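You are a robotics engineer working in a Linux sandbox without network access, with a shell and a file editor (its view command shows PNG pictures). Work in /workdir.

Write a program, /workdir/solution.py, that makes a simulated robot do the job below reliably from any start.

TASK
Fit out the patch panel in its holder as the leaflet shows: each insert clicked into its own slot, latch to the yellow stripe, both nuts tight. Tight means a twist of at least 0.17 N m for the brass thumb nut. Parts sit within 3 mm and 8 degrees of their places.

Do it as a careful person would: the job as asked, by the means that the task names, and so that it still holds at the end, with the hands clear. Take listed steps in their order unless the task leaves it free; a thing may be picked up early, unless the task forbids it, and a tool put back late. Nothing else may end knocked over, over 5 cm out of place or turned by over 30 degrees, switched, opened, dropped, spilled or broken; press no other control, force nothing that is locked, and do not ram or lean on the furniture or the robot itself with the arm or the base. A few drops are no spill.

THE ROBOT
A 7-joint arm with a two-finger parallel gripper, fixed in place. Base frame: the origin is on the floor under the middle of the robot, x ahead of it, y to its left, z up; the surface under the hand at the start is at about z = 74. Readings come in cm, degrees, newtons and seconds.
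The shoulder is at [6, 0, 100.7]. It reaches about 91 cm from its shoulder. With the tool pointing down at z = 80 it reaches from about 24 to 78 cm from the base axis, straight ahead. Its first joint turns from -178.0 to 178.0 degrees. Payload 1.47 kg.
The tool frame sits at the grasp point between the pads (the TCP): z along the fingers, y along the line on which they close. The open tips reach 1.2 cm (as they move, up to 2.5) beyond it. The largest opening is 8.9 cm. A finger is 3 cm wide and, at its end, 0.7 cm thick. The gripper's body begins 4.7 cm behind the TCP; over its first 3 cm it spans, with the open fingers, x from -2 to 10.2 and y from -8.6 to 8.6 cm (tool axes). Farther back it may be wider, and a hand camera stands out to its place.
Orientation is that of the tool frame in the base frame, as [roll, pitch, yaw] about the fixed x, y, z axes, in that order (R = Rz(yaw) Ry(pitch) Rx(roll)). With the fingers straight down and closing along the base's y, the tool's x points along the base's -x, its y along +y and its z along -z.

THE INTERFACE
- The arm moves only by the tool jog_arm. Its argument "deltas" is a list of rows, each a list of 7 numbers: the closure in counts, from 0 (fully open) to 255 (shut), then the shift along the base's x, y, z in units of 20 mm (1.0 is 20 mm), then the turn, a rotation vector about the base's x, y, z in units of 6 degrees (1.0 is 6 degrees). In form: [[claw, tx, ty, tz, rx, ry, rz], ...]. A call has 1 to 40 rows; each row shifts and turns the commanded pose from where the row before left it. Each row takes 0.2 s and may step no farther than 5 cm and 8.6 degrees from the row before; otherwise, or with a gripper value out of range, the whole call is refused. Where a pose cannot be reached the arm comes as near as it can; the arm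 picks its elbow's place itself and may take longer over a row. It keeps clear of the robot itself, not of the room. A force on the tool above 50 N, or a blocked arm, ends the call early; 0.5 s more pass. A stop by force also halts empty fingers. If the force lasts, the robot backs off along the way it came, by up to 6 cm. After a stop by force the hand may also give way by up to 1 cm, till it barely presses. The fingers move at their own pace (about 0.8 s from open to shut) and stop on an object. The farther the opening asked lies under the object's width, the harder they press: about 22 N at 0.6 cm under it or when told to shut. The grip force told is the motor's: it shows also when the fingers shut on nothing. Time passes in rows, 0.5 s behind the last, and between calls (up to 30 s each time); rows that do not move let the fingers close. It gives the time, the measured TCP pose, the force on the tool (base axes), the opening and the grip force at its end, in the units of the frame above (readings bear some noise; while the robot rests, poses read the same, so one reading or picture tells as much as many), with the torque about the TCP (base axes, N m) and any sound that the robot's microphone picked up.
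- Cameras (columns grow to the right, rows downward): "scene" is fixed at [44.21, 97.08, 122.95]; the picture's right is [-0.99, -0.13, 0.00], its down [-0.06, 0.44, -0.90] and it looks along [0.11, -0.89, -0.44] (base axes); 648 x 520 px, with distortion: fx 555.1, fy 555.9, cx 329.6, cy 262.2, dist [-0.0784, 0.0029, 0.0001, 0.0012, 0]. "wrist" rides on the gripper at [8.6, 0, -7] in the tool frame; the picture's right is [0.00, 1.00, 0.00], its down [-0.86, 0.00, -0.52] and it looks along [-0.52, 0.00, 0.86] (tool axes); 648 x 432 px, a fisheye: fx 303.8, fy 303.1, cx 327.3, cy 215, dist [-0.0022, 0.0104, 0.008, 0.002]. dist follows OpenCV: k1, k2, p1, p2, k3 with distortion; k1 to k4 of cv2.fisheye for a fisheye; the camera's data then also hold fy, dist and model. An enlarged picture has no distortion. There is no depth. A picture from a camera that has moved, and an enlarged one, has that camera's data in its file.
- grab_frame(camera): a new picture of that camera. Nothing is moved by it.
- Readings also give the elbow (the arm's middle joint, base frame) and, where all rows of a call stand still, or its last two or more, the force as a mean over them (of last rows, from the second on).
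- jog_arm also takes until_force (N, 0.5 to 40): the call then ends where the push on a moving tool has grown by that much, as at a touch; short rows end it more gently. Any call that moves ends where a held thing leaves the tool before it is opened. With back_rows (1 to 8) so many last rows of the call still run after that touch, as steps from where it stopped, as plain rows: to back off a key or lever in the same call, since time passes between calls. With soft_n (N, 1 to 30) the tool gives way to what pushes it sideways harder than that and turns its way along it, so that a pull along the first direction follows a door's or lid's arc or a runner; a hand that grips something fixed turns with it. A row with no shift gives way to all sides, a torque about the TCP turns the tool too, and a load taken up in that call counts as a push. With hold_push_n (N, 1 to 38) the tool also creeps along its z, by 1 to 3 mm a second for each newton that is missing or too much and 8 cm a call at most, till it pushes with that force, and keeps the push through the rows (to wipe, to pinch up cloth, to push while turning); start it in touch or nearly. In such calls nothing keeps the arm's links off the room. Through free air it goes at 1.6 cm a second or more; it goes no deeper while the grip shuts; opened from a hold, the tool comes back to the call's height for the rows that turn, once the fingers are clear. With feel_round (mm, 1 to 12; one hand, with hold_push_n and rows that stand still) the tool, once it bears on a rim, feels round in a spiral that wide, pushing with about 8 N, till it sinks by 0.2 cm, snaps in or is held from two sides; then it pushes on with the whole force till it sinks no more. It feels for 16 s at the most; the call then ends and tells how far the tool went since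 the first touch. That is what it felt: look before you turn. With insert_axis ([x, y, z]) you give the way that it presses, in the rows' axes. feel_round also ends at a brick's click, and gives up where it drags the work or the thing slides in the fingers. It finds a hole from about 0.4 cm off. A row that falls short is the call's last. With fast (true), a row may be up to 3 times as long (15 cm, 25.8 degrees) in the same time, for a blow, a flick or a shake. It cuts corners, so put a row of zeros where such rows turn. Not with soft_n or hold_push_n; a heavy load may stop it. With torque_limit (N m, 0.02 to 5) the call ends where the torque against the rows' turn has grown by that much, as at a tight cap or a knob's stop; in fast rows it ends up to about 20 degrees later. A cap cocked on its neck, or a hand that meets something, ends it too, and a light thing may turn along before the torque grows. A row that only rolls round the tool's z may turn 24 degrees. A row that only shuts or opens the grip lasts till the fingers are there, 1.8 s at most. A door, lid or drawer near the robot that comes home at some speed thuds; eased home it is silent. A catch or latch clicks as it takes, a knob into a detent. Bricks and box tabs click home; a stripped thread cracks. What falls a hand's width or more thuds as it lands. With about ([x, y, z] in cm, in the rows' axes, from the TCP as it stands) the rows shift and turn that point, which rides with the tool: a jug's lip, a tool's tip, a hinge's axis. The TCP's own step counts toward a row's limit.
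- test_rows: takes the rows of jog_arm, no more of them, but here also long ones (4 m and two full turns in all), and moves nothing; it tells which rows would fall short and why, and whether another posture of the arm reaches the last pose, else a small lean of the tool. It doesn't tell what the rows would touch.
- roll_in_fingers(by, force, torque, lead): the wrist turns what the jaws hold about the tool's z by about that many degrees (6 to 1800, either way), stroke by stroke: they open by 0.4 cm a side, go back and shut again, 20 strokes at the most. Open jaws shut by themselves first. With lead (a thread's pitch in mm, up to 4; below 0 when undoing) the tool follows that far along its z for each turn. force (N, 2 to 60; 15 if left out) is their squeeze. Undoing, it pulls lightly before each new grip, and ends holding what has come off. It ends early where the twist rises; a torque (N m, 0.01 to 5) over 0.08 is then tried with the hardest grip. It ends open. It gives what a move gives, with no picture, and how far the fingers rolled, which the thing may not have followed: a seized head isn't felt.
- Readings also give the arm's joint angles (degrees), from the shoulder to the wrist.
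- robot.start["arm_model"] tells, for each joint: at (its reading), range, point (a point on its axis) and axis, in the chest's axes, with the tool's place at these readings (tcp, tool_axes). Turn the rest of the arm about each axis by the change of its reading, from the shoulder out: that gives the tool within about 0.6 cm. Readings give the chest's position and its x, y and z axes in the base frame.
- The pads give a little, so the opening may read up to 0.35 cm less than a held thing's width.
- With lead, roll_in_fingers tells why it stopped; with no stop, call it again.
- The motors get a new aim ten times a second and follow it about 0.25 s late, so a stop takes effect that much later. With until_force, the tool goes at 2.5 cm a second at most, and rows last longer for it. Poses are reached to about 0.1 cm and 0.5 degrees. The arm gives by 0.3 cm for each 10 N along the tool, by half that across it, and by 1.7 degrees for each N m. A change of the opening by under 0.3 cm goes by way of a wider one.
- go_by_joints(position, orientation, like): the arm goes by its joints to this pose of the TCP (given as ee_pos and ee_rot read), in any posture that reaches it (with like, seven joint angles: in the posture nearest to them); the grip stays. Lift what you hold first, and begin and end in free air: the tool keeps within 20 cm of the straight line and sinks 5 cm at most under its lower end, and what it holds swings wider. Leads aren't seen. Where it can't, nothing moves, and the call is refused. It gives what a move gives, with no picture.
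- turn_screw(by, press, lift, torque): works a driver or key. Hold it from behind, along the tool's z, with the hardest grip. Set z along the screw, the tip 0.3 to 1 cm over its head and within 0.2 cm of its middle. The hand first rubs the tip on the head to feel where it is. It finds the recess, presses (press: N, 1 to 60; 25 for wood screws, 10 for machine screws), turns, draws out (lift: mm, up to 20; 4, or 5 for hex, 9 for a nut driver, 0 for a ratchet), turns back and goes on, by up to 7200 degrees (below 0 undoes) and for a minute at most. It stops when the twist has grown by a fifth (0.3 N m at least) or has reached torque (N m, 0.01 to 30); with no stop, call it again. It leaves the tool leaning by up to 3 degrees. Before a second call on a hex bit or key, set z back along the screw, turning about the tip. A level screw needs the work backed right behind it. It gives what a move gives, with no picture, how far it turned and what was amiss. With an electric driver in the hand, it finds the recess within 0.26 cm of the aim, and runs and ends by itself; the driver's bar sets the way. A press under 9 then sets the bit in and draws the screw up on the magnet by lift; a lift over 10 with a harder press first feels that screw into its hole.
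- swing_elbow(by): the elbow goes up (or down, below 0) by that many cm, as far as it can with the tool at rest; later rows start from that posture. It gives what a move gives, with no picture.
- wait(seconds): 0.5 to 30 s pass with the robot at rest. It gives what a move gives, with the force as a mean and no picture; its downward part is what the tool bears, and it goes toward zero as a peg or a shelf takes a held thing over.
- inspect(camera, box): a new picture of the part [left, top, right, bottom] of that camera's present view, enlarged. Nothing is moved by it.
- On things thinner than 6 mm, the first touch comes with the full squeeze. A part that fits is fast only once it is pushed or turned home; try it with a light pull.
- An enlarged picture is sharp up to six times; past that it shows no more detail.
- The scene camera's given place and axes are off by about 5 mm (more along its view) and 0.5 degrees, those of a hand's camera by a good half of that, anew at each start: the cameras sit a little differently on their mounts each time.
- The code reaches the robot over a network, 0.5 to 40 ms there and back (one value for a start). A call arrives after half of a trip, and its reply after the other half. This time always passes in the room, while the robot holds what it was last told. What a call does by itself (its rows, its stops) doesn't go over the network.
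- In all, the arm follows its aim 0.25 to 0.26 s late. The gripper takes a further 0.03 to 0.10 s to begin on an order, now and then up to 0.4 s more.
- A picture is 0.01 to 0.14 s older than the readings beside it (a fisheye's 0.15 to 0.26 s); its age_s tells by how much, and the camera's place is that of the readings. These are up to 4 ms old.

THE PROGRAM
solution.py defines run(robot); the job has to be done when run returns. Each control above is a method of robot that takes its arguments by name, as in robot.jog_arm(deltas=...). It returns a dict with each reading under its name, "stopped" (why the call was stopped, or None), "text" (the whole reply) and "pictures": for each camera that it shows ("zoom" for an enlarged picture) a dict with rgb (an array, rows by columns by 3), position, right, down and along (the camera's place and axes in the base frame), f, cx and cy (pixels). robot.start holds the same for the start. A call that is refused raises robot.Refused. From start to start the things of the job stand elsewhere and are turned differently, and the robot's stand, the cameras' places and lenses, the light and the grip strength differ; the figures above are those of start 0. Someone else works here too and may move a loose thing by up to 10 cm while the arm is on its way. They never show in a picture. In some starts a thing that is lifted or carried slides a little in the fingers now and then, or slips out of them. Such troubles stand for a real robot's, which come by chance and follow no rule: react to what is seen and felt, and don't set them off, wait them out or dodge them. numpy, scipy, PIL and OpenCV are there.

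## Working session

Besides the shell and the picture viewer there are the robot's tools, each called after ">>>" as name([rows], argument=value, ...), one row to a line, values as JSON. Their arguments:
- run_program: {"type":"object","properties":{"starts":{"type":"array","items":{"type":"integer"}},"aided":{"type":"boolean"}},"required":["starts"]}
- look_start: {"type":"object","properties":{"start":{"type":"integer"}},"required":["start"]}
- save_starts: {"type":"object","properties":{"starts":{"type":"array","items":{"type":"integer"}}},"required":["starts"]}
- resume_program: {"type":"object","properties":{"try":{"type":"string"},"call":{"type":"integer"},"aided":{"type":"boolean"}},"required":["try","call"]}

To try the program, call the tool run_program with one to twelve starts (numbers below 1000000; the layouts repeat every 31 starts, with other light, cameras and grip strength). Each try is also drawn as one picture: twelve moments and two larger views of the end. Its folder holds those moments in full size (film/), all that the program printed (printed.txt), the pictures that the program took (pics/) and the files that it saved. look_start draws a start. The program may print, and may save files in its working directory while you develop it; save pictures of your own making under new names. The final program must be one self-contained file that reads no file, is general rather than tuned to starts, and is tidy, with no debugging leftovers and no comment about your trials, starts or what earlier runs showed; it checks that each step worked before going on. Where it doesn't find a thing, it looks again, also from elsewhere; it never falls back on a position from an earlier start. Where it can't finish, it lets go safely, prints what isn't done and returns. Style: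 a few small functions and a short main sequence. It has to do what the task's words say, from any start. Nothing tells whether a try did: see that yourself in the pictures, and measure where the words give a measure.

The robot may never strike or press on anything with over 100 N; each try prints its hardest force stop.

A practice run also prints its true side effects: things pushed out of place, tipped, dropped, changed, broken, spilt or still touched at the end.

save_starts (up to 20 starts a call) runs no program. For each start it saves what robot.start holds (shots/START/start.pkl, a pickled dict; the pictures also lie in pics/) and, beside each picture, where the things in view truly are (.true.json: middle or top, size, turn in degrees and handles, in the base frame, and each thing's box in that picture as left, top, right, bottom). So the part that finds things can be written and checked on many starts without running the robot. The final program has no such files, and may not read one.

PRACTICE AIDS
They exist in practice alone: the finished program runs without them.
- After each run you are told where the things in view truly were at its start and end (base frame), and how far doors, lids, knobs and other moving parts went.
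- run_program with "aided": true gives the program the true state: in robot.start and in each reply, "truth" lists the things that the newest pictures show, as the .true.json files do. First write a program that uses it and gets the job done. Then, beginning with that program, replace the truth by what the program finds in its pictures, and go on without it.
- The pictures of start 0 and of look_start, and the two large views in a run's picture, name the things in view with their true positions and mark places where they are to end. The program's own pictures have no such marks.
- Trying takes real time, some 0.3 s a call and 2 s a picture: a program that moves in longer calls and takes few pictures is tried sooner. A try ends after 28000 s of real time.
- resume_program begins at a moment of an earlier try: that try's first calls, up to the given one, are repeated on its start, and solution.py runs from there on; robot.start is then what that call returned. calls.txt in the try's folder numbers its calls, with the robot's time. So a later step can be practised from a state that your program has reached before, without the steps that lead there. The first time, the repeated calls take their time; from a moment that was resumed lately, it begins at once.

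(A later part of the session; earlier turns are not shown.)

```bash
cd /workdir && cat src/h_fit.py src/i_lost.py src/z_main.py src/y_debug.py
```

```text
# ---------------------------------------------------------------- fitting the parts

# How far above its seat a part is held for the last look, and where it first meets the panel.
LOOK_HEIGHT = {"jack": 3.9, "blank": 3.9, "spacer": 6.6, "bar": 3.0, "nut": 2.0}
ENTRY_HEIGHT = {"jack": 0.9, "blank": 0.9, "spacer": 5.8, "bar": 2.2, "nut": 1.2}
STROKE = 250


def seats_for(kind, x, z):
    """The poses on the panel at which a part sits right."""
    if kind == "bar":
        return [pose((x, 0, z)), pose((-x, 0, z), 180)]
    return [pose((x, 0, z), yaw) for yaw in ((0, 180) if kind in ROUND else (0,))]


def tool_for(cell, seat, height=0.0):
    """The tool pose that puts the held part so high over its seat."""
    held = cell.held
    return within_reach(raised(cell.panel @ seat, height) @ inverse(held.pose), held.pose[:3, 3])


def bring_over(cell, seat):
    """Holds the part right over its seat, going by a new picture of the panel."""
    arm, kind = cell.arm, cell.held.kind
    cell.travel(tool_for(cell, seat, LOOK_HEIGHT[kind]))
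    middle = place(cell.panel, (0.7 * place(inverse(cell.panel), arm.tool[:3, 3])[0], 0, 0))
    cell.panel = follow_panel(arm.zoom(middle, 20), cell.panel)
    entry = ENTRY_HEIGHT[kind] + 0.5
    return all(arm.settle(tool_for(cell, seat, height), force=4)
               for height in ((LOOK_HEIGHT[kind] + entry) / 2, entry))


def lacking(cell, seat):
    """How far the held part is still above its seat."""
    return place(inverse(cell.panel @ seat) @ cell.arm.tool, cell.held.pose[:3, 3])[2]


def press(cell, seat, height, force, step=0.2):
    """Lowers the held part to that height over its seat, or until it pushes with that force."""
    return cell.arm.shift(raised(cell.arm.aim, min(height - lacking(cell, seat), 0)), force, step)


def feel_for(cell):
    """Feels round for the slot or the stud that the part has missed."""
    cell.arm.follow([], rest=3, hold_push_n=8, feel_round=3, insert_axis=[0, 0, -1])
    cell.arm.aim = cell.arm.tool


def click_in(cell, seat):
    arm = cell.arm
    press(cell, seat, -0.7, 12)
    if "snap" not in arm.heard and lacking(cell, seat) < 1.3:
        feel_for(cell)
        if "snap" not in arm.heard and lacking(cell, seat) < 0.5:
            press(cell, seat, -0.9, 12)
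    return "snap" in arm.heard


def slip_on(cell, seat):
    """Lowers a spacer, the bar or a nut over the studs as far as it goes."""
    kind = cell.held.kind
    entry = ENTRY_HEIGHT[kind]
    if press(cell, seat, entry - 0.6, 4) and lacking(cell, seat) > entry - 0.2:
        feel_for(cell)
    if lacking(cell, seat) > entry - 0.15:
        return False
    if kind == "spacer":
        press(cell, seat, 1.0, 6, step=0.5)
    press(cell, seat, -0.6, 4)
    return kind == "nut" or lacking(cell, seat) < 0.6


def spin(arm, degrees, step=23.0, sink=0.0, **options):
    """Turns the tool clockwise about its own axis; tells whether it was stopped."""
    count = int(abs(degrees) / step) + 1
    path = [arm.aim @ pose((0, 0, sink * s), degrees * s) for s in np.arange(1, count + 1) / count]
    return arm.follow(path, rest=1, **options)


def regrip(cell, seat):
    """Lets go of the nut on its stud, turns back and grips it anew."""
    arm = cell.arm
    arm.grip(3.3)
    spin(arm, -STROKE / 2 - arm.twist)
    at = place(cell.panel @ seat, (0, 0, TIP + 0.4))
    arm.settle(within_reach(hand_down(at, lean_and_yaw(arm.aim)[1])))
    arm.grip(0)
    if abs(arm.width - 2.35) > 0.3:
        arm.grip(3.3)
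        raise Trouble("the nut is not on its stud")


def tighten(cell, seat):
    """Screws a nut down in quick strokes; a slow one then has to meet the full twist."""
    arm, twists = cell.arm, [0.24, 0.23, 0.22, 0.21, 0.2, 0.2]
    for _ in range(22):
        stroke = max(STROKE / 2 - arm.twist, 20)
        snug = spin(arm, stroke, sink=stroke / 2200, torque_limit=0.12)
        regrip(cell, seat)
        if snug and spin(arm, 70, step=3, sink=0.03, torque_limit=twists.pop(0)):
            return True
        if not twists:
            break
        if snug:
            regrip(cell, seat)
    return False


def fit_part(cell, name, x, z):
    """Fits a part from the table, or the one held in the mouth of its seat; False if loose."""
    arm, entered = cell.arm, cell.held
    if not entered:
        fetch(cell, name)
    kind = cell.held.kind
    seat = min(seats_for(kind, x, z), key=lambda seat: abs(
        wrist_of(tool_for(cell, seat))[1] - (-180 if kind == "nut" else arm.twist)))
    seat_it = click_in if kind in INSERT else slip_on
    if not (entered and seat_it(cell, seat)
            or any(bring_over(cell, seat) and seat_it(cell, seat) for _ in range(3))):
        raise Trouble(f"the {name} did not go onto its seat")
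    tight = kind != "nut" or tighten(cell, seat)
    part = let_go(cell, 0.6)
    cell.fitted.append(replace(part, pose=cell.panel @ seat))
    arm.move(within_reach(raised(arm.tool, LOOK_HEIGHT[kind] - 1)))
    return tight


# ---------------------------------------------------------------- parts that have fallen

HEIGHTS = (1.3, 3.5, 5.7, 7.9)


def attitudes(kind):
    """Orientations that cover all the ways in which that kind of part can lie."""
    if kind == "bar":
        return [pose(yaw=yaw, pitch=pitch, roll=roll) for yaw, pitch, roll
                in product(range(0, 360, 8), (-20, -10, 0, 10, 20), (-45, 0, 45, 90))]
    count, spins = (400, [0]) if kind in ROUND else (170, range(0, 180, 15))
    tilts = np.degrees(np.arccos(np.linspace(-1, 1, count)))
    return [pose(yaw=137.5 * k, pitch=tilt) @ pose(yaw=spin)
            for k, tilt in enumerate(tilts) for spin in spins]


def tumbled(T, x):
    """T shifted and turned in its own axes (x[3:] in tens of degrees)."""
    return T @ nudge(x * (1, 1, 1, 10, 10, 10))


def borne(cell, spot):
    """The points round a spot at which a part's middle would rest on something."""
    points = spot + 0.22 * np.array(list(product(range(-6, 7), range(-6, 7), range(-5, 5))))
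    things = [(PANEL, cell.panel)] + [(part.shape, part.pose) for part in cell.loose + cell.fitted]
    clear = np.min([distances(*thing, points) for thing in things], axis=0)
    return points[abs(np.minimum(clear, points[:, 2] - cell.table) - 1.15) < 0.75]


def fit_freely(pictures, kind, points, guesses):
    """The parts, of any tilt, that fit the pictures at one of the points or guesses; best first."""
    middle = np.array([0, 0, 0.5]) if kind == "bar" else Part(kind, np.eye(4)).middle
    centre, found, fits = points.mean(axis=0), [], []
    for turn in attitudes(kind):
        T = turn @ pose(-middle)
        scores = sum(edges.scores(kind, pose(centre) @ T, points - centre, 3) for edges in pictures)
        found.append((scores.max(), pose(points[scores.argmax()]) @ T))
    for T in guesses + [T for _, T in sorted(found, key=lambda fit: -fit[0])[:40]]:
        T = refined(pictures, kind, T, tumbled, 6, (0.25, 0.2, 0.15, 0.1, 0.07))
        weights, matches = np.transpose([edges.rate(kind, T) for edges in pictures])
        fits.append(Part(kind, T, match=np.median(matches), weight=weights.sum()))
    return sorted((part for part in fits if part.match > 0.37), key=lambda part: -part.weight)


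def examine(cell, spots, seats, news=None):
    """Looks at some spots from all sides; gives the stray part if it is at one of them."""
    kind, views = cell.stray.kind, []
    points = np.concatenate([borne(cell, spot) for spot in spots])
    if not len(points):
        return None
    centre = points.mean(axis=0)
    for turn, slant in ((25, 25), (105, 12), (180, 25), (-70, 18)):
        with suppress(Trouble):
            span, distance = (28, 28) if kind == "bar" else (13, 21)
            views.append(cell.picture(centre, span, distance, turn=turn, slant=slant))
    if len(views) < 2:
        return None
    under = [part for part in cell.loose + cell.fitted if part.kind != "bar"]
    pictures = [Edges(view, centre, covered(view, under)) for view in views]
    guesses = [raised(cell.panel @ seat, height) for seat in seats for height in (0.1, 0.6)
               if apart(cell.panel @ seat, pose(centre)) < 2.5]
    fits = fit_freely(pictures, kind, points, guesses)
    part = next((part for part in fits if not news or news.confirm(part)), None)
    if not part:
        return None
    part.colour = colour_name(np.concatenate([
        tint(edges.view.rgb[silhouette(edges.view, part.hull) & (edges.open > 0)])
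        for edges in pictures]) - cell.table_tint)
    if kind in ("spacer", "bar") and part.tilt > 90:
        part.pose = part.pose @ pose((0, 0, part.shape.hull[:, 2].max()), roll=180)
    return part if part.name == cell.stray.name and part.colour in COLOURS[kind] else None


class News(Edges):
    """The edges that one of the first pictures shows in addition when it is taken again."""

    def __init__(self, cell, before):
        self.table, point = cell.table, before.subject[0]
        cell.travel(before.tool)
        cell.arm.grip(before.opening)
        view = cell.arm.zoom(*before.subject)
        super().__init__(view, point, covered(view, cell.loose + cell.fitted))
        alike = [part for part in cell.first_parts if part.name == cell.stray.name]
        old = Edges(before, point, covered(before, alike))
        self.pixels = np.float32(np.dstack(np.meshgrid(*map(np.arange, view.rgb.shape[1::-1]))))
        then = np.float32([before.project(view.ground(row, self.table + 1)) for row in self.pixels])
        self.before, shown, layers = sample(old.detail, then), before.shows(then), []
        for layer, old_layer in zip(self.maps, old.maps):
            known = cv2.dilate(sample(old_layer + 40 * old.open, then), np.ones((3, 3)))
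            fresh = (layer + 40 * self.open - 1.5 * known).clip(0) * shown / 100
            layers.append(np.float16(cv2.GaussianBlur(fresh, (0, 0), 0.6 * self.scale)))
        self.fresh = np.sort(layers, axis=0)[:9].mean(axis=0, dtype=np.float32)

    def confirm(self, part):
        """Whether the picture has changed where that part would be."""
        inside = silhouette(self.view, part.hull) & (self.open > 0)
        likeness = max(unit(self.detail[inside]) @ unit(np.roll(self.before, shift, (0, 1))[inside])
                       for shift in product(range(-4, 5), repeat=2))
        return inside.sum() > 100 and likeness < 0.52

    def places(self, gather):
        """For each of the clearest changes, the spots on its line of sight."""
        fresh, found = self.fresh.copy(), []
        while fresh.max() > 0.06 and len(found) < 3:
            pixel = self.pixels.reshape(-1, 2)[fresh.argmax()]
            for _ in range(4 if gather else 1):
                near = np.linalg.norm(self.pixels - pixel, axis=-1) < 3.4 * self.scale
                pixel = np.average(self.pixels[near], 0, (fresh[near] - 0.03).clip(1e-6))
            fresh[near] = 0
            found.append([self.view.ground(pixel, self.table + height) for height in HEIGHTS])
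        return found


def track_down(cell, seats):
    """Finds the stray part where the table has changed, or under where it was last."""
    stray = cell.stray
    last = stray.pose[:3, 3] if stray.kind == "bar" else stray.middle
    under = [np.r_[last[:2], cell.table + height] for height in HEIGHTS]
    if stray.hull[:, 2].min() < cell.table + 0.6 and (part := examine(cell, under[:1], seats)):
        return part
    tiles = sorted(cell.first_views, key=lambda view: np.linalg.norm(view.subject[0] - last))
    for before in tiles:
        with suppress(Trouble):
            news = News(cell, before)
            for spots in news.places(stray.kind != "bar") + [under] * (before is tiles[0]):
                if part := examine(cell, spots, seats, news):
                    return part
    raise Trouble(f"the {stray.name} is nowhere to be seen")


def grip_in_seat(cell, part, seats):
    """Grips a part that has fallen into the mouth of its seat; tells whether it is there."""
    for seat in seats:
        x, y, z = place(inverse(cell.panel @ seat), part.middle) - Part(part.kind, np.eye(4)).middle
        along = abs((cell.panel @ seat)[:3, 0] @ part.pose[:3, 0]) > 0.96 or part.kind in ROUND
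        if along and np.hypot(x, y) < 0.55 and z < ENTRY_HEIGHT[part.kind] - 0.3 and part.tilt < 25:
            part = replace(part, pose=raised(cell.panel @ seat, max(z, 0)))
            take(cell, part, [replace(grasp, pose=within_reach(grasp.pose), spare=spare,
                                      cost=-spare)
                              for grasp in fitting_grasps(part) for spare in (SPARE, 2 * SPARE)])
            return True
    return False


def take(cell, part, grasps):
    grasp = best_grasp(cell, grasps, cell.obstacles())
    if grasp.cost == np.inf:
        raise Trouble(f"the {part.name} cannot be reached")
    cell.arm.grip(grasp.opening)
    cell.travel(raised(hover_for(cell, grasp), 2))
    close_on(cell, part, grasp)


def retrieve(cell, seats):
    """Stands the stray part up on the table, unless it has fallen right into its seat."""
    for _ in range(6):
        part = cell.stray = track_down(cell, seats)
        standing = part.tilt < 8 and part.hull[:, 2].min() < cell.table + 0.3
        if standing:
            cell.loose.append(replace(part, pose=upright(part.pose, cell.table)))
        if standing or grip_in_seat(cell, part, seats):
            cell.stray = None
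            return
        take(cell, part, moving_grasps(part))
        cell.stray = set_down(cell)
        cell.arm.face(heading(cell.stray.middle - SHOULDER))
    raise Trouble(f"the {cell.stray.name} could not be stood up")


# ---------------------------------------------------------------- the job

def free_hand(cell):
    """Sets down what the hand holds, notes a part that has left it, and draws back."""
    arm = cell.arm
    if cell.held:
        cell.stray = set_down(cell) if arm.holding else let_go(cell)
    elif arm.claw == SHUT:
        arm.grip(arm.width + SPARE)
    arm.move(within_reach(raised(arm.aim, max(cell.table + 13 - arm.aim[2, 3], 0))))


def persist(cell, name, x, z):
    """Fits one part; after a mishap it sets things right and tries again."""
    cell.arm.heard = ""
    for attempt in range(6):
        try:
            if attempt:
                free_hand(cell)
            if cell.stray:
                retrieve(cell, seats_for(name.split()[-1], x, z))
            return fit_part(cell, name, x, z)
        except Trouble as trouble:
            print(f"{name}: {trouble}")
    free_hand(cell)
    raise Trouble(f"the {name} could not be fitted")


def run(robot):
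    arm, undone = Arm(robot), list(STEPS)
    try:
        cell = locate_panel(arm)
        cell.survey()
        for step in STEPS:
            if persist(cell, *step):
                undone.remove(step)
        cell.travel(cell.viewpoint(cell.panel[:3, 3], 34))
    except (Trouble, robot.Refused) as trouble:
        print(f"Stopped: {trouble}.")
    if undone:
        print(f"Not done: {', '.join(name for name, _, _ in undone)}.")

# ======== development only
import time as _time, pickle as _pickle
_LOG=[]; _G={'t0':_time.time(),'n':0,'truth':[], 'pics':[]}
def _note(*a):
    line='%4d %5.0f '%(_G['n'],_G.get('t',0))+' '.join(str(np.round(x,2).tolist()) if isinstance(x,(np.ndarray,float)) else str(x) for x in a)
    open('log.txt','a').write(line+'\n')
class _Robot:
    def __init__(s,r): s.r=r; s.start=r.start; s.Refused=r.Refused
    def __getattr__(s,k):
        f=getattr(s.r,k)
        def call(**kw):
            if _time.time()-_G['t0']>7000 or _G["n"]>1500: raise RuntimeError('dev time limit')
            rep=f(**kw); _G['n']+=1; _G['t']=rep.get('time_s',_G.get('t',0))
            if rep.get('truth') is not None: _G['truth']=rep['truth']
            opts={a:b for a,b in kw.items() if a not in('deltas','camera','like')}
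            open('calls.log','a').write('%d %.1f %s rows=%d %s pos=%s rot=%s F=%s Tz=%s w=%s J7=%s %s %s\n'%(_G['n'],_G['t'],k,len(kw.get('deltas',[])),opts,rep.get('ee_pos'),rep.get('ee_rot'),rep.get('mean force',rep.get('ft_force')),rep.get('ft_torque'),rep.get('width'),(rep.get('joint angles') or [0]*7)[6],rep.get('heard',''),rep.get('stopped') or ''))
            _held(rep)
            if kw.get('feel_round') or rep.get('stopped'): open('calls.log','a').write('      '+rep['text'].replace('\n',' | ')[:330]+'\n')
            return rep
        return call
def _true(part):
    c=[t for t in _G['truth'] if 'centre' in t and (part.kind in t['name']) and (part.kind!='jack' or part.colour in t['name'])]
    if not c: return None
    mid=place(part.pose,(part.shape.hull.min(0)+part.shape.hull.max(0))/2)
    t=min(c,key=lambda t:np.linalg.norm(t['centre']-mid))
    return (mid-t['centre']).round(2).tolist(), round(float(wrapped(heading(part.pose[:3,0])-t.get('yaw',0))),1), 'tilt',t.get('tilt')
def _held(rep):
    c=_G.get('cell')
    if c and c.held and 'ee_rot' in rep and rep.get('truth'):
        T=pose(rep['ee_pos'],*rep['ee_rot'][::-1]); p=c.held.moved(T); r=_true(p)
        if r: open('calls.log','a').write('         held %s true-belief(tool)=%s yaw %s %s\n'%(p.name,(-np.array(r[0])@T[:3,:3]).round(2).tolist(),r[1],r[3]))
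def _wrap(name,after=None,before=None,owner=None):
    g=globals(); f=getattr(owner,name) if owner else g[name]
    def w(*a,**k):
        if before: before(*a,**k)
        r=f(*a,**k)
        if after: after(r,*a,**k)
        return r
    setattr(owner,name,w) if owner else g.__setitem__(name,w)
def _uv(cell,p): return place(inverse(cell.panel),p.middle)[:2].round(1).tolist()
def _pic(view):
    d=dict(view.data); d['rgb']=np.uint8(d['rgb']); return dict(pic=d,tool=view.tool,opening=view.opening,subject=view.subject)
def _keep(kind,cell,view,**more):
    _G['k']=_G.get('k',0)+1
    t=lambda p:p and (p.kind,p.pose,p.colour)
    _pickle.dump(dict(kind=kind,n=_G['n'],**_pic(view),mount=cell.arm.mount,panel=cell.panel,tint=cell.table_tint,truth=_G['truth'],stray=t(cell.stray),
        held=t(cell.held),fitted=list(map(t,cell.fitted)),loose=list(map(t,cell.loose)),first=list(map(t,cell.first_parts)),**more),open('v%04d_%03d_%s.pkl'%(_G['n'],_G['k'],kind),'wb'))
def _uvz(cell,x): return place(inverse(cell.panel),x).round(1).tolist()
def _zoomed(view,*a): _G['pics']=_G['pics'][-3:]+[view]
_wrap('zoom',_zoomed,owner=Arm)
_wrap('locate_panel',lambda c,arm:(_G.update(cell=c),_note('panel',c.panel[:3,3],float(heading(c.panel[:3,0])),'mount',arm.mount[:3,3],turn_of(arm.mount))))
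_wrap('update',lambda r,c,v:_note('  sees',[(p.name,_uv(c,p),round(float(p.match),2),int(p.sure)) for p in r]),lambda c,v:_keep('look',c,v),owner=Cell)
_wrap('look_closely',lambda r,c,p,g:_note(' close look',p.name,'cost %.1f'%g.cost,'fits' if g.fits else 'moves',r and (r.middle-p.middle).round(2).tolist(),r and _true(r)))
_wrap('close_on',lambda r,c,p,g:_note(' holds',p.name,c.arm.width,'of',float(g.width),c.held.pose[:3,3],'twist',c.arm.twist))
_wrap('set_down',lambda r,c:_note(' set down',_uvz(c,r.middle),'tilt',float(r.tilt),_true(r)))
_wrap('place_to_rest',lambda r,c:_note('  rest cost',float(r.cost),'lean',lean_and_yaw(r.pose)[0]))
_wrap('follow_panel',lambda r,v,p:_note(' panel moved',(inverse(p)@r)[:3,3],float(heading((inverse(p)@r)[:3,0])),len(panel_marks(v,r,.15))))
_wrap('bring_over',lambda r,c,s:_note(' over',r,place(inverse(c.panel@s)@c.arm.tool,c.held.pose[:3,3])))
_wrap('press',lambda r,c,s,*a,**k:_note('  press',a,bool(r),place(inverse(c.panel@s)@c.arm.tool,c.held.pose[:3,3]),c.arm.force,c.arm.heard))
_wrap('feel_for',lambda r,c:_note('  FELT',c.arm.force,c.arm.heard))
_wrap('tighten',lambda r,c,s:_note(' tight',r,float(lacking(c,s))))
_wrap('fit_part',None,lambda c,*s:_note('STEP',s[0],float(s[1])))
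_wrap('free_hand',None,lambda c:_note('FREE HAND',c.held and c.held.name,c.arm.width))
_wrap('fit_freely',lambda r,pics,kind,points,guesses:([_keep('near',_G['cell'],e.view,points=points,guesses=guesses,result=r and r[0].pose) for e in pics],
    [_note('  FREE FIT',_uvz(_G['cell'],p.middle),'tilt %.0f m %.2f w %.0f'%(p.tilt,p.match,p.weight),len(pics),'views') for p in r[:1]]))
_wrap('examine',lambda r,c,spots,*a:_note(' EX',_uvz(c,spots[0])[:2],r and r.name,r and _true(r)))
_wrap('__init__',lambda r,n,c,b:(_keep('again',c,n.view,before=_pic(b)),_note(' NEWS',_uvz(c,b.subject[0])[:2],[_uvz(c,s[0])[:2] for s in n.places(c.stray.kind!='bar')])),owner=News)
_wrap('best_grasp',lambda r,*a:_G.update(grasp=r))
_wrap('take',lambda r,c,p,g:_note(' TOOK cost',float(_G['grasp'].cost),'lean',lean_and_yaw(_G['grasp'].pose)[0]))
Trouble.__init__=lambda s,*a:_note('TROUBLE',*a)
_run=run
def run(robot):
    try: _run(_Robot(robot))
    finally: print('calls',_G['n'],'sim',_G.get('t'),'real',round(_time.time()-_G['t0']),'cpu',round(_time.process_time()),'MB',__import__('resource').getrusage(0).ru_maxrss//1024)
```

```bash
cd /workdir; cat tmp/x_drop.py tmp/x_drop2.py tmp/ed.py tmp/v.py tmp/dl.py tmp/grab.sh tmp/g6.py; ls data/r22 | head; ls
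```

```text
# ---- practice only: let a carried part go, then shut the empty fingers, so that the recovery runs
_rng=np.random.default_rng()
_follow=Arm.follow
def _dropping(self,path,rest=0,**o):
    c=_G.get('cell'); path=list(path)
    if c and c.held and _G.get('drop') and not o and len(path)>3:
        _G['drop']=False
        full=path+[path[-1]]*rest
        k=int(_rng.integers(2,len(full))) if _rng.random()<.8 else int(_rng.integers(max(len(path)-6,2),len(full)))
        k=min(k,36); full=(full+[full[-1]]*3)[:k+3]; rows=[]
        for i,T in enumerate(full):
            rows.append([claw_for(self.width+1.6) if i>=k-1 else self.claw,*(T[:3,3]-self.aim[:3,3])/2,*turn_of(T@inverse(self.aim))/6]); self.aim=T
        self.read(self.robot.jog_arm(deltas=np.array(rows).tolist()))
        if self.reply['stopped']: self.aim=self.tool
        _note('DROPPED',c.held.name,'row',k,'of',len(path))
        _follow(self,[],rest=5)
        _note('STILL HELD',self.width)
    return _follow(self,path,rest,**o)
Arm.follow=_dropping
_wrap('persist',None,lambda c,name,*a:_G.update(drop=_rng.random()<_ODDS[name.split()[-1]]))
_ODDS={'jack':.25,'blank':.4,'spacer':.4,'bar':.4,'nut':.4}

# ---- practice only: let a carried part go, then shut the empty fingers, so that the recovery runs
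_rng=np.random.default_rng()
_follow=Arm.follow
def _dropping(self,path,rest=0,**o):
    c=_G.get('cell'); path=list(path)
    if c and c.held and _G.get('drop') and not o and len(path)>3:
        _G['drop']=False
        full=path+[path[-1]]*rest
        k=int(_rng.integers(2,len(full))) if _rng.random()<.8 else int(_rng.integers(max(len(path)-6,2),len(full)))
        k=min(k,36); full=(full+[full[-1]]*3)[:k+3]; rows=[]
        for i,T in enumerate(full):
            rows.append([claw_for(self.width+1.6) if i>=k-1 else self.claw,*(T[:3,3]-self.aim[:3,3])/2,*turn_of(T@inverse(self.aim))/6]); self.aim=T
        self.read(self.robot.jog_arm(deltas=np.array(rows).tolist()))
        if self.reply['stopped']: self.aim=self.tool
        _note('DROPPED',c.held.name,'row',k,'of',len(path))
        _follow(self,[],rest=5)
        _note('STILL HELD',self.width)
    return _follow(self,path,rest,**o)
Arm.follow=_dropping
_wrap('persist',None,lambda c,name,*a:_G.update(drop=_rng.random()<_ODDS[name.split()[-1]]))
_ODDS={'jack':.3,'blank':.7,'spacer':.5,'bar':.9,'nut':1}
STEPS=STEPS[:2]+STEPS[6:]
def sub(p,a,b):
    p='/workdir/src/'+p; s=open(p).read(); assert s.count(a)==1,(p,a,s.count(a)); open(p,'w').write(s.replace(a,b))
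def between(p,a,b,new):
    p='/workdir/src/'+p; s=open(p).read(); i=s.index(a); j=s.index(b,i) if b else len(s); open(p,'w').write(s[:i]+new+s[j:])
exec(open('/workdir/tmp/common.py').read())
def load(f):
    d=pickle.load(open(f,'rb')); v=View(d['pic'],d['mount']); v.tool,v.opening=d['tool'],d['opening']; d['view']=v; return d
def sheet(images,out,cols=4,size=400):
    images=[cv2.resize(np.uint8(np.clip(i,0,255)),(size,size),interpolation=cv2.INTER_AREA) for i in images]
    images+=[images[0]*0]*(-len(images)%cols)
    cv2.imwrite(out,np.vstack([np.hstack(images[i:i+cols]) for i in range(0,len(images),cols)])[...,::-1])
def true_parts(d):
    out=[]
    for t in d['truth']:
        k=[v for n,v in {'jack':'jack','blank':'blank','spacer':'spacer','nut':'nut','cable bar':'bar'}.items() if n in t['name']]
        if not k or 'centre' not in t: continue
        k=k[0]; T=pose((*t['centre'][:2],t['foot_top_z'][0]),t['yaw'])
        if k in('jack','blank'): T=T@pose((0,-.085,0))
        if k=='bar': T=T@pose((-11.3,0,0))
        p=Part(k,T,t['name'].split()[0] if k=='jack' else ''); p.tipped=t.get('tilt'); p.centre=np.array(t['centre']); out.append(p)
    return out
def overlay(v,parts,col=(255,0,255)):
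    im=v.rgb.copy()
    for p in parts:
        for q in drawn(v,p.kind,p.pose)[1]: cv2.circle(im,np.int32(q).tolist(),1,col,-1)
    return im
exec(open('/workdir/tmp/v.py').read())
def cases():
    out=[]
    for f in sorted(glob.glob('/workdir/data/r19/*_again.pkl')):
        s,n=f.split('/')[-1].split('_')[:2]
        near=[g for g in sorted(glob.glob(f'/workdir/data/r19/{s}_*_near.pkl')) if g.split('/')[-1].split('_')[1]>n][:4]
        out.append((f,near))
    return out
class FakeArm: pass
def cell_of(d):
    c=Cell(FakeArm(),d['panel']); c.table_tint=d['tint']
    c.fitted=[Part(*p) for p in d['fitted']]; c.loose=[Part(*p) for p in d['loose']]
    return c
def masked(c,v):
    things=[place(v.tool,corners(b)) for b in hand_shape(v.opening).boxes[3:]]+[p.hull for p in c.fitted+c.loose]
    return things
#!/bin/bash
# grab.sh 022 -> data/r22
n=$1; o=data/r$((10#$n)); mkdir -p $o
for d in runs/${n}_start*; do s=${d##*start}; for f in $d/v*.pkl; do [ -f $f ] && cp $f $o/s${s}_$(basename $f); done; cp $d/log.txt $o/s${s}_log.txt; cp $d/calls.log $o/s${s}_calls.log; done 2>/dev/null; ls $o | wc -l
exec(open('/workdir/tmp/v.py').read())
ims=[]
for a in sys.argv[1:]:
    s,n=a.split(':')
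    for f in sorted(glob.glob(f'data/r2*/s{s}_v{int(n):04d}_*near.pkl')):
        d=load(f); v=d['view']; p=Part(d['stray'][0],d['result']); c=np.int32(v.project(p.middle)).clip(130,518)
        im=overlay(v,[p]) if len(ims)%4==3 else v.rgb
        ims.append(255*(im[c[1]-130:c[1]+130,c[0]-130:c[0]+130]/255)**.7)
sheet(ims,'tmp/o.png',4,390)
s198_calls.log
s198_log.txt
s198_v0029_001_look.pkl
s198_v0029_002_look.pkl
s198_v0029_003_look.pkl
s198_v0029_004_look.pkl
s198_v0029_005_look.pkl
s198_v0029_006_look.pkl
s198_v0038_007_look.pkl
s198_v0041_008_look.pkl
build.sh
data
dev.py
lib0.py
pics
runs
sheet.py
shots
solution.py
src
start0
tmp
```

```bash
cd /workdir && for s in 198 199 200 201 202 203 204 205; do echo "== $s"; grep -E "STEP|TROUBLE|DROPPED|FREE FIT| EX |TOOK|set down|tight|NEWS" data/r22/s${s}_log.txt | cut -c1-150 | awk 'NR<=45'; done | head -230
```

```text
== 198
  35    92 STEP red jack -1.25
  53   158  set down [-23.9, -12.0, -0.5] tilt 0.0 ([-0.04, 0.07, 0.1], 0.1, 'tilt', 0)
  72   187 STEP yellow jack -6.25
  81   223 DROPPED yellow jack row 6 of 9
  82   225 TROUBLE the fingers are empty
  87   234  NEWS [-21.0, -20.0] [[-17.2, -3.0]]
  96   257   FREE FIT [-17.2, -3.7, -0.6] tilt 1 m 0.61 w 432 4 views
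  96   257  EX [-17.2, -3.0] yellow jack ([0.08, 0.04, 0.03], -0.3, 'tilt', 0)
  96   257 STEP yellow jack -6.25
 113   331  set down [-21.0, -11.9, -0.5] tilt 0.3 ([0.1, 0.1, 0.12], 179.5, 'tilt', 0)
 133   371 STEP blank -3.75
 141   387 DROPPED blank row 21 of 19
 142   389 TROUBLE the fingers are empty
 147   396  NEWS [0.0, 0.0] [[-4.1, 4.3], [-2.7, 9.5]]
 156   419   FREE FIT [-3.7, 4.7, -1.4] tilt 96 m 0.46 w 248 4 views
 156   419  EX [-4.1, 4.3] blank ([0.03, 0.07, 0.06], 12.7, 'tilt', 97)
 156   419 TROUBLE the blank cannot be reached
 164   469   FREE FIT [-3.7, 4.7, -1.4] tilt 96 m 0.52 w 252 4 views
 164   469  EX [-3.7, 4.7] blank ([0.05, 0.06, 0.01], 2.3, 'tilt', 97)
 164   469 TROUBLE the blank cannot be reached
 172   518   FREE FIT [-3.7, 4.7, -1.4] tilt 96 m 0.55 w 259 4 views
 172   518  EX [-3.7, 4.7] blank ([0.04, 0.07, 0.04], 3.8, 'tilt', 97)
 172   518 TROUBLE the blank cannot be reached
 180   568   FREE FIT [-3.7, 4.7, -1.4] tilt 96 m 0.53 w 254 4 views
 180   568  EX [-3.7, 4.7] blank ([0.05, 0.05, 0.04], 0.3, 'tilt', 97)
 180   568 TROUBLE the blank cannot be reached
 188   619   FREE FIT [-3.7, 4.8, -1.4] tilt 97 m 0.53 w 240 4 views
 188   619  EX [-3.7, 4.7] blank ([0.06, 0.04, 0.01], -2.1, 'tilt', 97)
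 188   619 TROUBLE the blank cannot be reached
 188   619 TROUBLE the blank could not be fitted
== 199
  35    91 STEP red jack -1.25
  53   120 STEP yellow jack -6.25
  70   154 STEP blank -3.75
  79   178 DROPPED blank row 10 of 12
  80   180 TROUBLE the fingers are empty
  85   191  NEWS [0.0, -0.0] [[-0.0, -8.0]]
  94   212   FREE FIT [-0.0, -8.0, -1.3] tilt 91 m 0.55 w 266 4 views
  94   212  EX [-0.0, -8.0] blank ([0.03, -0.0, 0.14], 57.0, 'tilt', 90)
 102   251  TOOK cost 13.66 lean [-7.39, -22.83, -0.0]
 107   264  set down [-0.0, -20.9, -0.8] tilt 13.06 ([-0.08, 0.09, 0.23], -1.1, 'tilt', 0)
 119   292   FREE FIT [0.1, -20.8, -0.9] tilt 0 m 0.54 w 264 4 views
 119   292  EX [-0.0, -20.9] blank ([0.03, -0.02, 0.09], 0.2, 'tilt', 0)
 119   292 STEP blank -3.75
 138   346 STEP blank 6.25
 148   378 DROPPED blank row 10 of 7
 149   381 TROUBLE the fingers are empty
 154   389  NEWS [-21.0, -0.0] [[-24.9, -3.0]]
 163   410   FREE FIT [-24.2, -3.2, -1.0] tilt 179 m 0.58 w 303 4 views
 163   410  EX [-24.9, -3.0] blank ([0.03, 0.05, 0.05], 0.1, 'tilt', 180)
 172   453  TOOK cost 35.66 lean [-18.42, -23.68, -0.0]
 178   466  set down [-27.0, -18.0, -1.1] tilt 89.62 ([-0.02, 0.02, 0.03], 0.0, 'tilt', 90)
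 189   491   FREE FIT [-26.9, -17.9, -1.1] tilt 92 m 0.55 w 298 4 views
 189   491  EX [-27.0, -18.0] blank ([0.02, -0.02, 0.06], 0.2, 'tilt', 90)
 199   523  TOOK cost 11.24 lean [-21.15, -21.27, -0.0]
 206   537  set down [-27.1, -21.0, -1.0] tilt 1.63 ([0.06, -0.0, 0.04], 0.0, 'tilt', 0)
 217   564   FREE FIT [-27.1, -21.0, -0.9] tilt 1 m 0.54 w 279 4 views
 217   564  EX [-27.1, -21.0] blank ([0.04, 0.05, 0.09], 0.0, 'tilt', 0)
 217   564 STEP blank 6.25
 232   609 STEP spacer -11.3
 250   637 STEP spacer 11.3
 274   713 DROPPED spacer row 5 of 11
 275   715 TROUBLE the fingers are empty
 279   725  NEWS [21.0, -0.1] [[15.8, 3.8]]
 288   748   FREE FIT [15.7, 4.8, -1.5] tilt 93 m 0.74 w 288 4 views
 288   748  EX [15.8, 3.8] spacer ([0.04, -0.04, 0.09], -175.7, 'tilt', 90)
 296   778  TOOK cost 42.26 lean [-0.0, -0.0, -0.0]
 301   790  set down [24.0, -12.0, -1.4] tilt 92.45 ([0.0, 0.04, 0.25], 176.4, 'tilt', 90)
 312   813   FREE FIT [24.0, -11.9, -1.6] tilt 89 m 0.72 w 288 4 views
 312   813  EX [24.0, -12.0] spacer ([0.02, 0.04, 0.07], 179.2, 'tilt', 90)
 318   837  TOOK cost 12.9 lean [-17.09, 16.85, 0.0]
 324   851  set down [27.0, -12.0, -0.4] tilt 4.82 ([0.12, 0.13, 0.08], -157.1, 'tilt', 0)
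 335   874   FREE FIT [27.1, -12.2, -0.4] tilt 0 m 0.82 w 273 4 views
 335   874  EX [27.0, -12.0] spacer ([-0.01, 0.08, -0.01], 162.2, 'tilt', 0)
 335   874 STEP spacer 11.3
 355   909 STEP bar -11.3
== 200
  35    92 STEP red jack -1.25
  55   130 STEP yellow jack -6.25
  65   145 DROPPED yellow jack row 7 of 12
  66   148 TROUBLE the fingers are empty
  70   158  NEWS [-0.0, 0.0] []
  79   180  EX [-6.2, 0.1] None None
  82   213  NEWS [-21.0, 0.0] [[-24.0, -7.0]]
  91   235   FREE FIT [-24.1, -6.9, -1.4] tilt 90 m 0.61 w 470 4 views
  91   235  EX [-24.0, -7.0] yellow jack ([-0.01, 0.06, 0.11], 16.1, 'tilt', 90)
  98   275  TOOK cost 33.21 lean [0.0, -0.0, 0.0]
 105   292  set down [-18.0, -15.0, -0.9] tilt 90.0 ([-0.07, -0.55, 0.62], 123.0, 'tilt', 90)
 116   316   FREE FIT [-18.3, -15.0, -1.3] tilt 92 m 0.64 w 444 4 views
 116   316  EX [-18.0, -15.0] yellow jack ([-0.04, -0.21, 0.14], 48.4, 'tilt', 90)
 124   361  TOOK cost 12.69 lean [-0.17, 24.0, 0.0]
 131   375  set down [-21.1, -12.1, -0.6] tilt 8.02 ([0.15, -0.01, 0.11], -179.7, 'tilt', 0)
 142   396   FREE FIT [-21.1, -12.2, -0.6] tilt 1 m 0.56 w 388 4 views
 142   396  EX [-21.1, -12.1] yellow jack ([0.07, 0.01, 0.11], 0.0, 'tilt', 0)
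 142   396 STEP yellow jack -6.25
 162   452 STEP blank -3.75
 169   465 DROPPED blank row 7 of 15
 170   467 TROUBLE the fingers are empty
 175   479  NEWS [0.0, -0.1] [[-12.8, -7.6]]
 183   500   FREE FIT [-13.2, -7.6, -1.1] tilt 109 m 0.56 w 271 4 views
 183   500  EX [-12.8, -7.6] blank ([0.02, 0.03, 0.04], 0.1, 'tilt', 109)
 190   537  TOOK cost 16.62 lean [28.2, -10.23, 0.0]
 196   553  set down [-12.0, -9.0, -0.8] tilt 19.11 ([0.31, -0.38, 0.28], -0.9, 'tilt', 0)
 207   574   FREE FIT [-12.4, -9.3, -0.9] tilt 1 m 0.54 w 292 4 views
 207   574  EX [-12.0, -9.0] blank ([0.0, 0.01, 0.14], -0.0, 'tilt', 0)
 207   574 STEP blank -3.75
 223   627 STEP blank 6.25
 231   645 DROPPED blank row 23 of 20
 232   647 TROUBLE the fingers are empty
 237   660  NEWS [0.0, -0.0] [[7.0, -14.5]]
 246   681   FREE FIT [7.2, -15.1, -0.9] tilt 66 m 0.50 w 321 4 views
 246   681  EX [7.0, -14.5] blank ([0.11, 0.04, 0.16], 179.7, 'tilt', 65)
 253   722  TOOK cost 14.73 lean [-0.06, -12.0, -0.0]
 258   736  set down [6.0, -24.0, -1.0] tilt 0.52 ([0.23, -0.2, 0.12], 175.5, 'tilt', 0)
 270   763   FREE FIT [5.8, -24.2, -0.9] tilt 0 m 0.59 w 317 4 views
 270   763  EX [6.0, -24.0] blank ([0.05, -0.03, 0.16], 0.4, 'tilt', 0)
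 270   763 STEP blank 6.25
 284   808 STEP spacer -11.3
 292   824 DROPPED spacer row 16 of 16
 293   826 TROUBLE the fingers are empty
 297   837  NEWS [-21.0, 0.0] [[-10.4, 3.2]]
 306   860   FREE FIT [-11.4, 0.1, 1.8] tilt 1 m 0.63 w 220 4 views
== 201
  35    91 STEP red jack -1.25
  55   121 STEP yellow jack -6.25
  77   151 STEP blank -3.75
  87   166 DROPPED blank row 6 of 12
  88   169 TROUBLE the fingers are empty
  92   175  NEWS [0.0, -0.0] [[25.8, 10.3]]
 101   202   FREE FIT [27.5, 11.5, -1.4] tilt 101 m 0.40 w 151 4 views
 101   202  EX [25.8, 10.3] blank ([0.06, 0.11, 0.02], 21.4, 'tilt', 97)
 109   249  TOOK cost 41.24 lean [0.0, 0.0, 0.0]
 116   261  set down [26.9, -6.2, -1.4] tilt 89.35 ([0.22, 0.25, 0.03], 157.7, 'tilt', 97)
 127   279   FREE FIT [27.1, -6.4, -1.4] tilt 97 m 0.54 w 276 4 views
 127   279  EX [26.9, -6.2] blank ([-0.03, 0.04, 0.01], -0.6, 'tilt', 97)
 136   323  TOOK cost 12.97 lean [41.2, -43.62, 0.0]
 143   338  set down [26.9, -6.0, -0.9] tilt 0.65 ([0.09, -0.18, 0.17], 2.0, 'tilt', 0)
 154   362   FREE FIT [26.8, -5.9, -1.0] tilt 1 m 0.61 w 295 4 views
 154   362  EX [26.9, -6.0] blank ([0.13, -0.03, 0.05], -178.9, 'tilt', 0)
 154   362 STEP blank -3.75
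 172   415 STEP blank 6.25
 208   532 STEP spacer -11.3
 220   549 DROPPED spacer row 11 of 8
 221   551 TROUBLE the fingers are empty
 225   562  NEWS [-20.9, 0.1] [[-10.8, 1.1]]
 234   584   FREE FIT [-11.3, -0.0, 1.8] tilt 0 m 0.64 w 255 4 views
 234   584  EX [-10.8, 1.1] spacer ([-0.03, -0.01, 0.09], -111.9, 'tilt', 0)
 234   584 TROUBLE the spacer cannot be reached
 237   597  NEWS [-20.9, 0.1] [[-10.8, 1.1]]
 246   619   FREE FIT [-11.3, 0.0, 1.7] tilt 0 m 0.63 w 258 4 views
 246   619  EX [-10.8, 1.1] spacer ([-0.01, -0.01, -0.01], -138.7, 'tilt', 0)
 246   619 TROUBLE the spacer cannot be reached
 249   633  NEWS [-20.9, 0.1] [[-10.7, 1.2]]
 258   655   FREE FIT [-11.3, 0.0, 1.8] tilt 0 m 0.64 w 254 4 views
 258   655  EX [-10.7, 1.2] spacer ([0.01, 0.01, 0.03], 48.9, 'tilt', 0)
 258   655 TROUBLE the spacer cannot be reached
 261   670  NEWS [-20.9, 0.1] [[-10.7, 1.0], [-39.0, 18.2]]
 271   693   FREE FIT [-11.3, 0.0, 1.8] tilt 0 m 0.65 w 258 4 views
 271   693  EX [-10.7, 1.0] spacer ([0.01, 0.0, 0.01], 46.9, 'tilt', 0)
 271   693 TROUBLE the spacer cannot be reached
 274   706  NEWS [-20.9, 0.1] [[-10.7, 1.1]]
 283   728   FREE FIT [-11.3, 0.0, 1.8] tilt 0 m 0.62 w 255 4 views
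 283   728  EX [-10.7, 1.1] spacer ([-0.01, 0.02, 0.04], -126.0, 'tilt', 0)
 283   728 TROUBLE the spacer cannot be reached
 283   728 TROUBLE the spacer could not be fitted
== 202
  35    91 STEP red jack -1.25
  55   128 STEP yellow jack -6.25
  72   154 STEP blank -3.75
  87   200 DROPPED blank row 18 of 15
  88   202 TROUBLE the fingers are empty
  93   208  NEWS [0.1, -0.1] [[-3.6, 0.7]]
 102   231   FREE FIT [-3.6, 0.2, 1.1] tilt 29 m 0.59 w 302 4 views
 102   231  EX [-3.6, 0.7] blank ([-0.09, 0.11, 0.12], -177.1, 'tilt', 31)
 109   270  TOOK cost 26.66 lean [23.64, 4.13, 0.0]
 115   282  set down [2.9, -9.0, -0.7] tilt 0.75 ([0.46, -0.4, 0.37], 178.8, 'tilt', 0)
 126   306   FREE FIT [2.5, -9.4, -1.0] tilt 0 m 0.64 w 344 4 views
 126   306  EX [2.9, -9.0] blank ([0.02, 0.02, 0.09], 0.1, 'tilt', 0)
 126   306 STEP blank -3.75
 145   362 STEP blank 6.25
 162   427 DROPPED blank row 12 of 20
 163   429 TROUBLE the fingers are empty
 167   438  NEWS [0.0, -0.0] [[10.4, -11.7]]
 176   460   FREE FIT [10.8, -11.8, -1.4] tilt 89 m 0.59 w 293 4 views
 176   460  EX [10.4, -11.7] blank ([-0.0, 0.05, 0.08], 130.2, 'tilt', 90)
 184   501  TOOK cost 13.0 lean [53.67, -5.98, 0.0]
 192   516  set down [15.1, -15.1, -0.6] tilt 0.9 ([0.1, 0.03, 0.41], 0.2, 'tilt', 0)
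 203   540   FREE FIT [15.0, -15.2, -0.9] tilt 1 m 0.64 w 344 4 views
 203   540  EX [15.1, -15.1] blank ([-0.01, 0.06, 0.11], 0.1, 'tilt', 0)
 203   540 STEP blank 6.25
 222   593 STEP spacer -11.3
 230   610 DROPPED spacer row 3 of 8
 231   612 TROUBLE the fingers are empty
 235   622  NEWS [-21.0, -0.0] [[-18.8, -7.2]]
 244   644   FREE FIT [-18.8, -7.4, -0.4] tilt 0 m 0.83 w 265 4 views
 244   644  EX [-18.8, -7.2] spacer ([0.01, 0.03, 0.01], 118.4, 'tilt', 0)
 244   644 STEP spacer -11.3
 263   684 STEP spacer 11.3
 281   714 STEP bar -11.3
 290   738 DROPPED bar row 10 of 15
 291   740 TROUBLE the fingers are empty
 296   751  NEWS [0.1, 0.1] [[-1.8, -14.2], [5.3, -5.4], [-9.2, -13.5]]
 305   773  EX [-1.8, -14.2] None None
 313   809   FREE FIT [-4.0, -11.0, -1.7] tilt 0 m 0.67 w 1349 4 views
 313   809  EX [5.3, -5.4] bar ([-0.05, 0.03, 0.01], -179.5, 'tilt', 0)
 313   809 STEP bar -11.3
 334   876 STEP nut -11.3
 341   891 DROPPED nut row 14 of 12
 342   893 TROUBLE the fingers are empty
 347   900  NEWS [-21.0, 0.1] [[-8.5, 4.4]]
 356   923   FREE FIT [-11.3, 0.0, 5.9] tilt 3 m 0.79 w 224 4 views
== 203
  35    86 STEP red jack -1.25
  45   111 DROPPED red jack row 13 of 15
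  46   112 TROUBLE the fingers are empty
  51   125  NEWS [0.0, -0.0] [[3.8, -5.5]]
  60   147   FREE FIT [3.5, -5.1, -1.4] tilt 88 m 0.63 w 430 4 views
  60   147  EX [3.8, -5.5] red jack ([0.16, 0.07, 0.11], -165.7, 'tilt', 90)
  67   190  TOOK cost 38.45 lean [-0.0, -0.0, -0.0]
  72   205  set down [18.1, -8.9, -0.7] tilt 89.76 ([0.54, 0.04, 0.78], 95.1, 'tilt', 90)
  83   227   FREE FIT [18.0, -9.5, -1.4] tilt 91 m 0.65 w 448 4 views
  83   227  EX [18.1, -8.9] red jack ([-0.02, 0.05, 0.11], -130.5, 'tilt', 90)
  90   268  TOOK cost 11.88 lean [59.98, 1.48, 0.0]
  97   283  set down [21.0, -9.0, -0.4] tilt 0.88 ([-0.01, 0.09, 0.27], -1.1, 'tilt', 0)
 108   306   FREE FIT [21.1, -9.0, -0.6] tilt 0 m 0.61 w 435 4 views
 108   306  EX [21.0, -9.0] red jack ([-0.06, 0.02, 0.13], -0.5, 'tilt', 0)
 108   306 STEP red jack -1.25
 126   364 STEP yellow jack -6.25
 145   393 STEP blank -3.75
```

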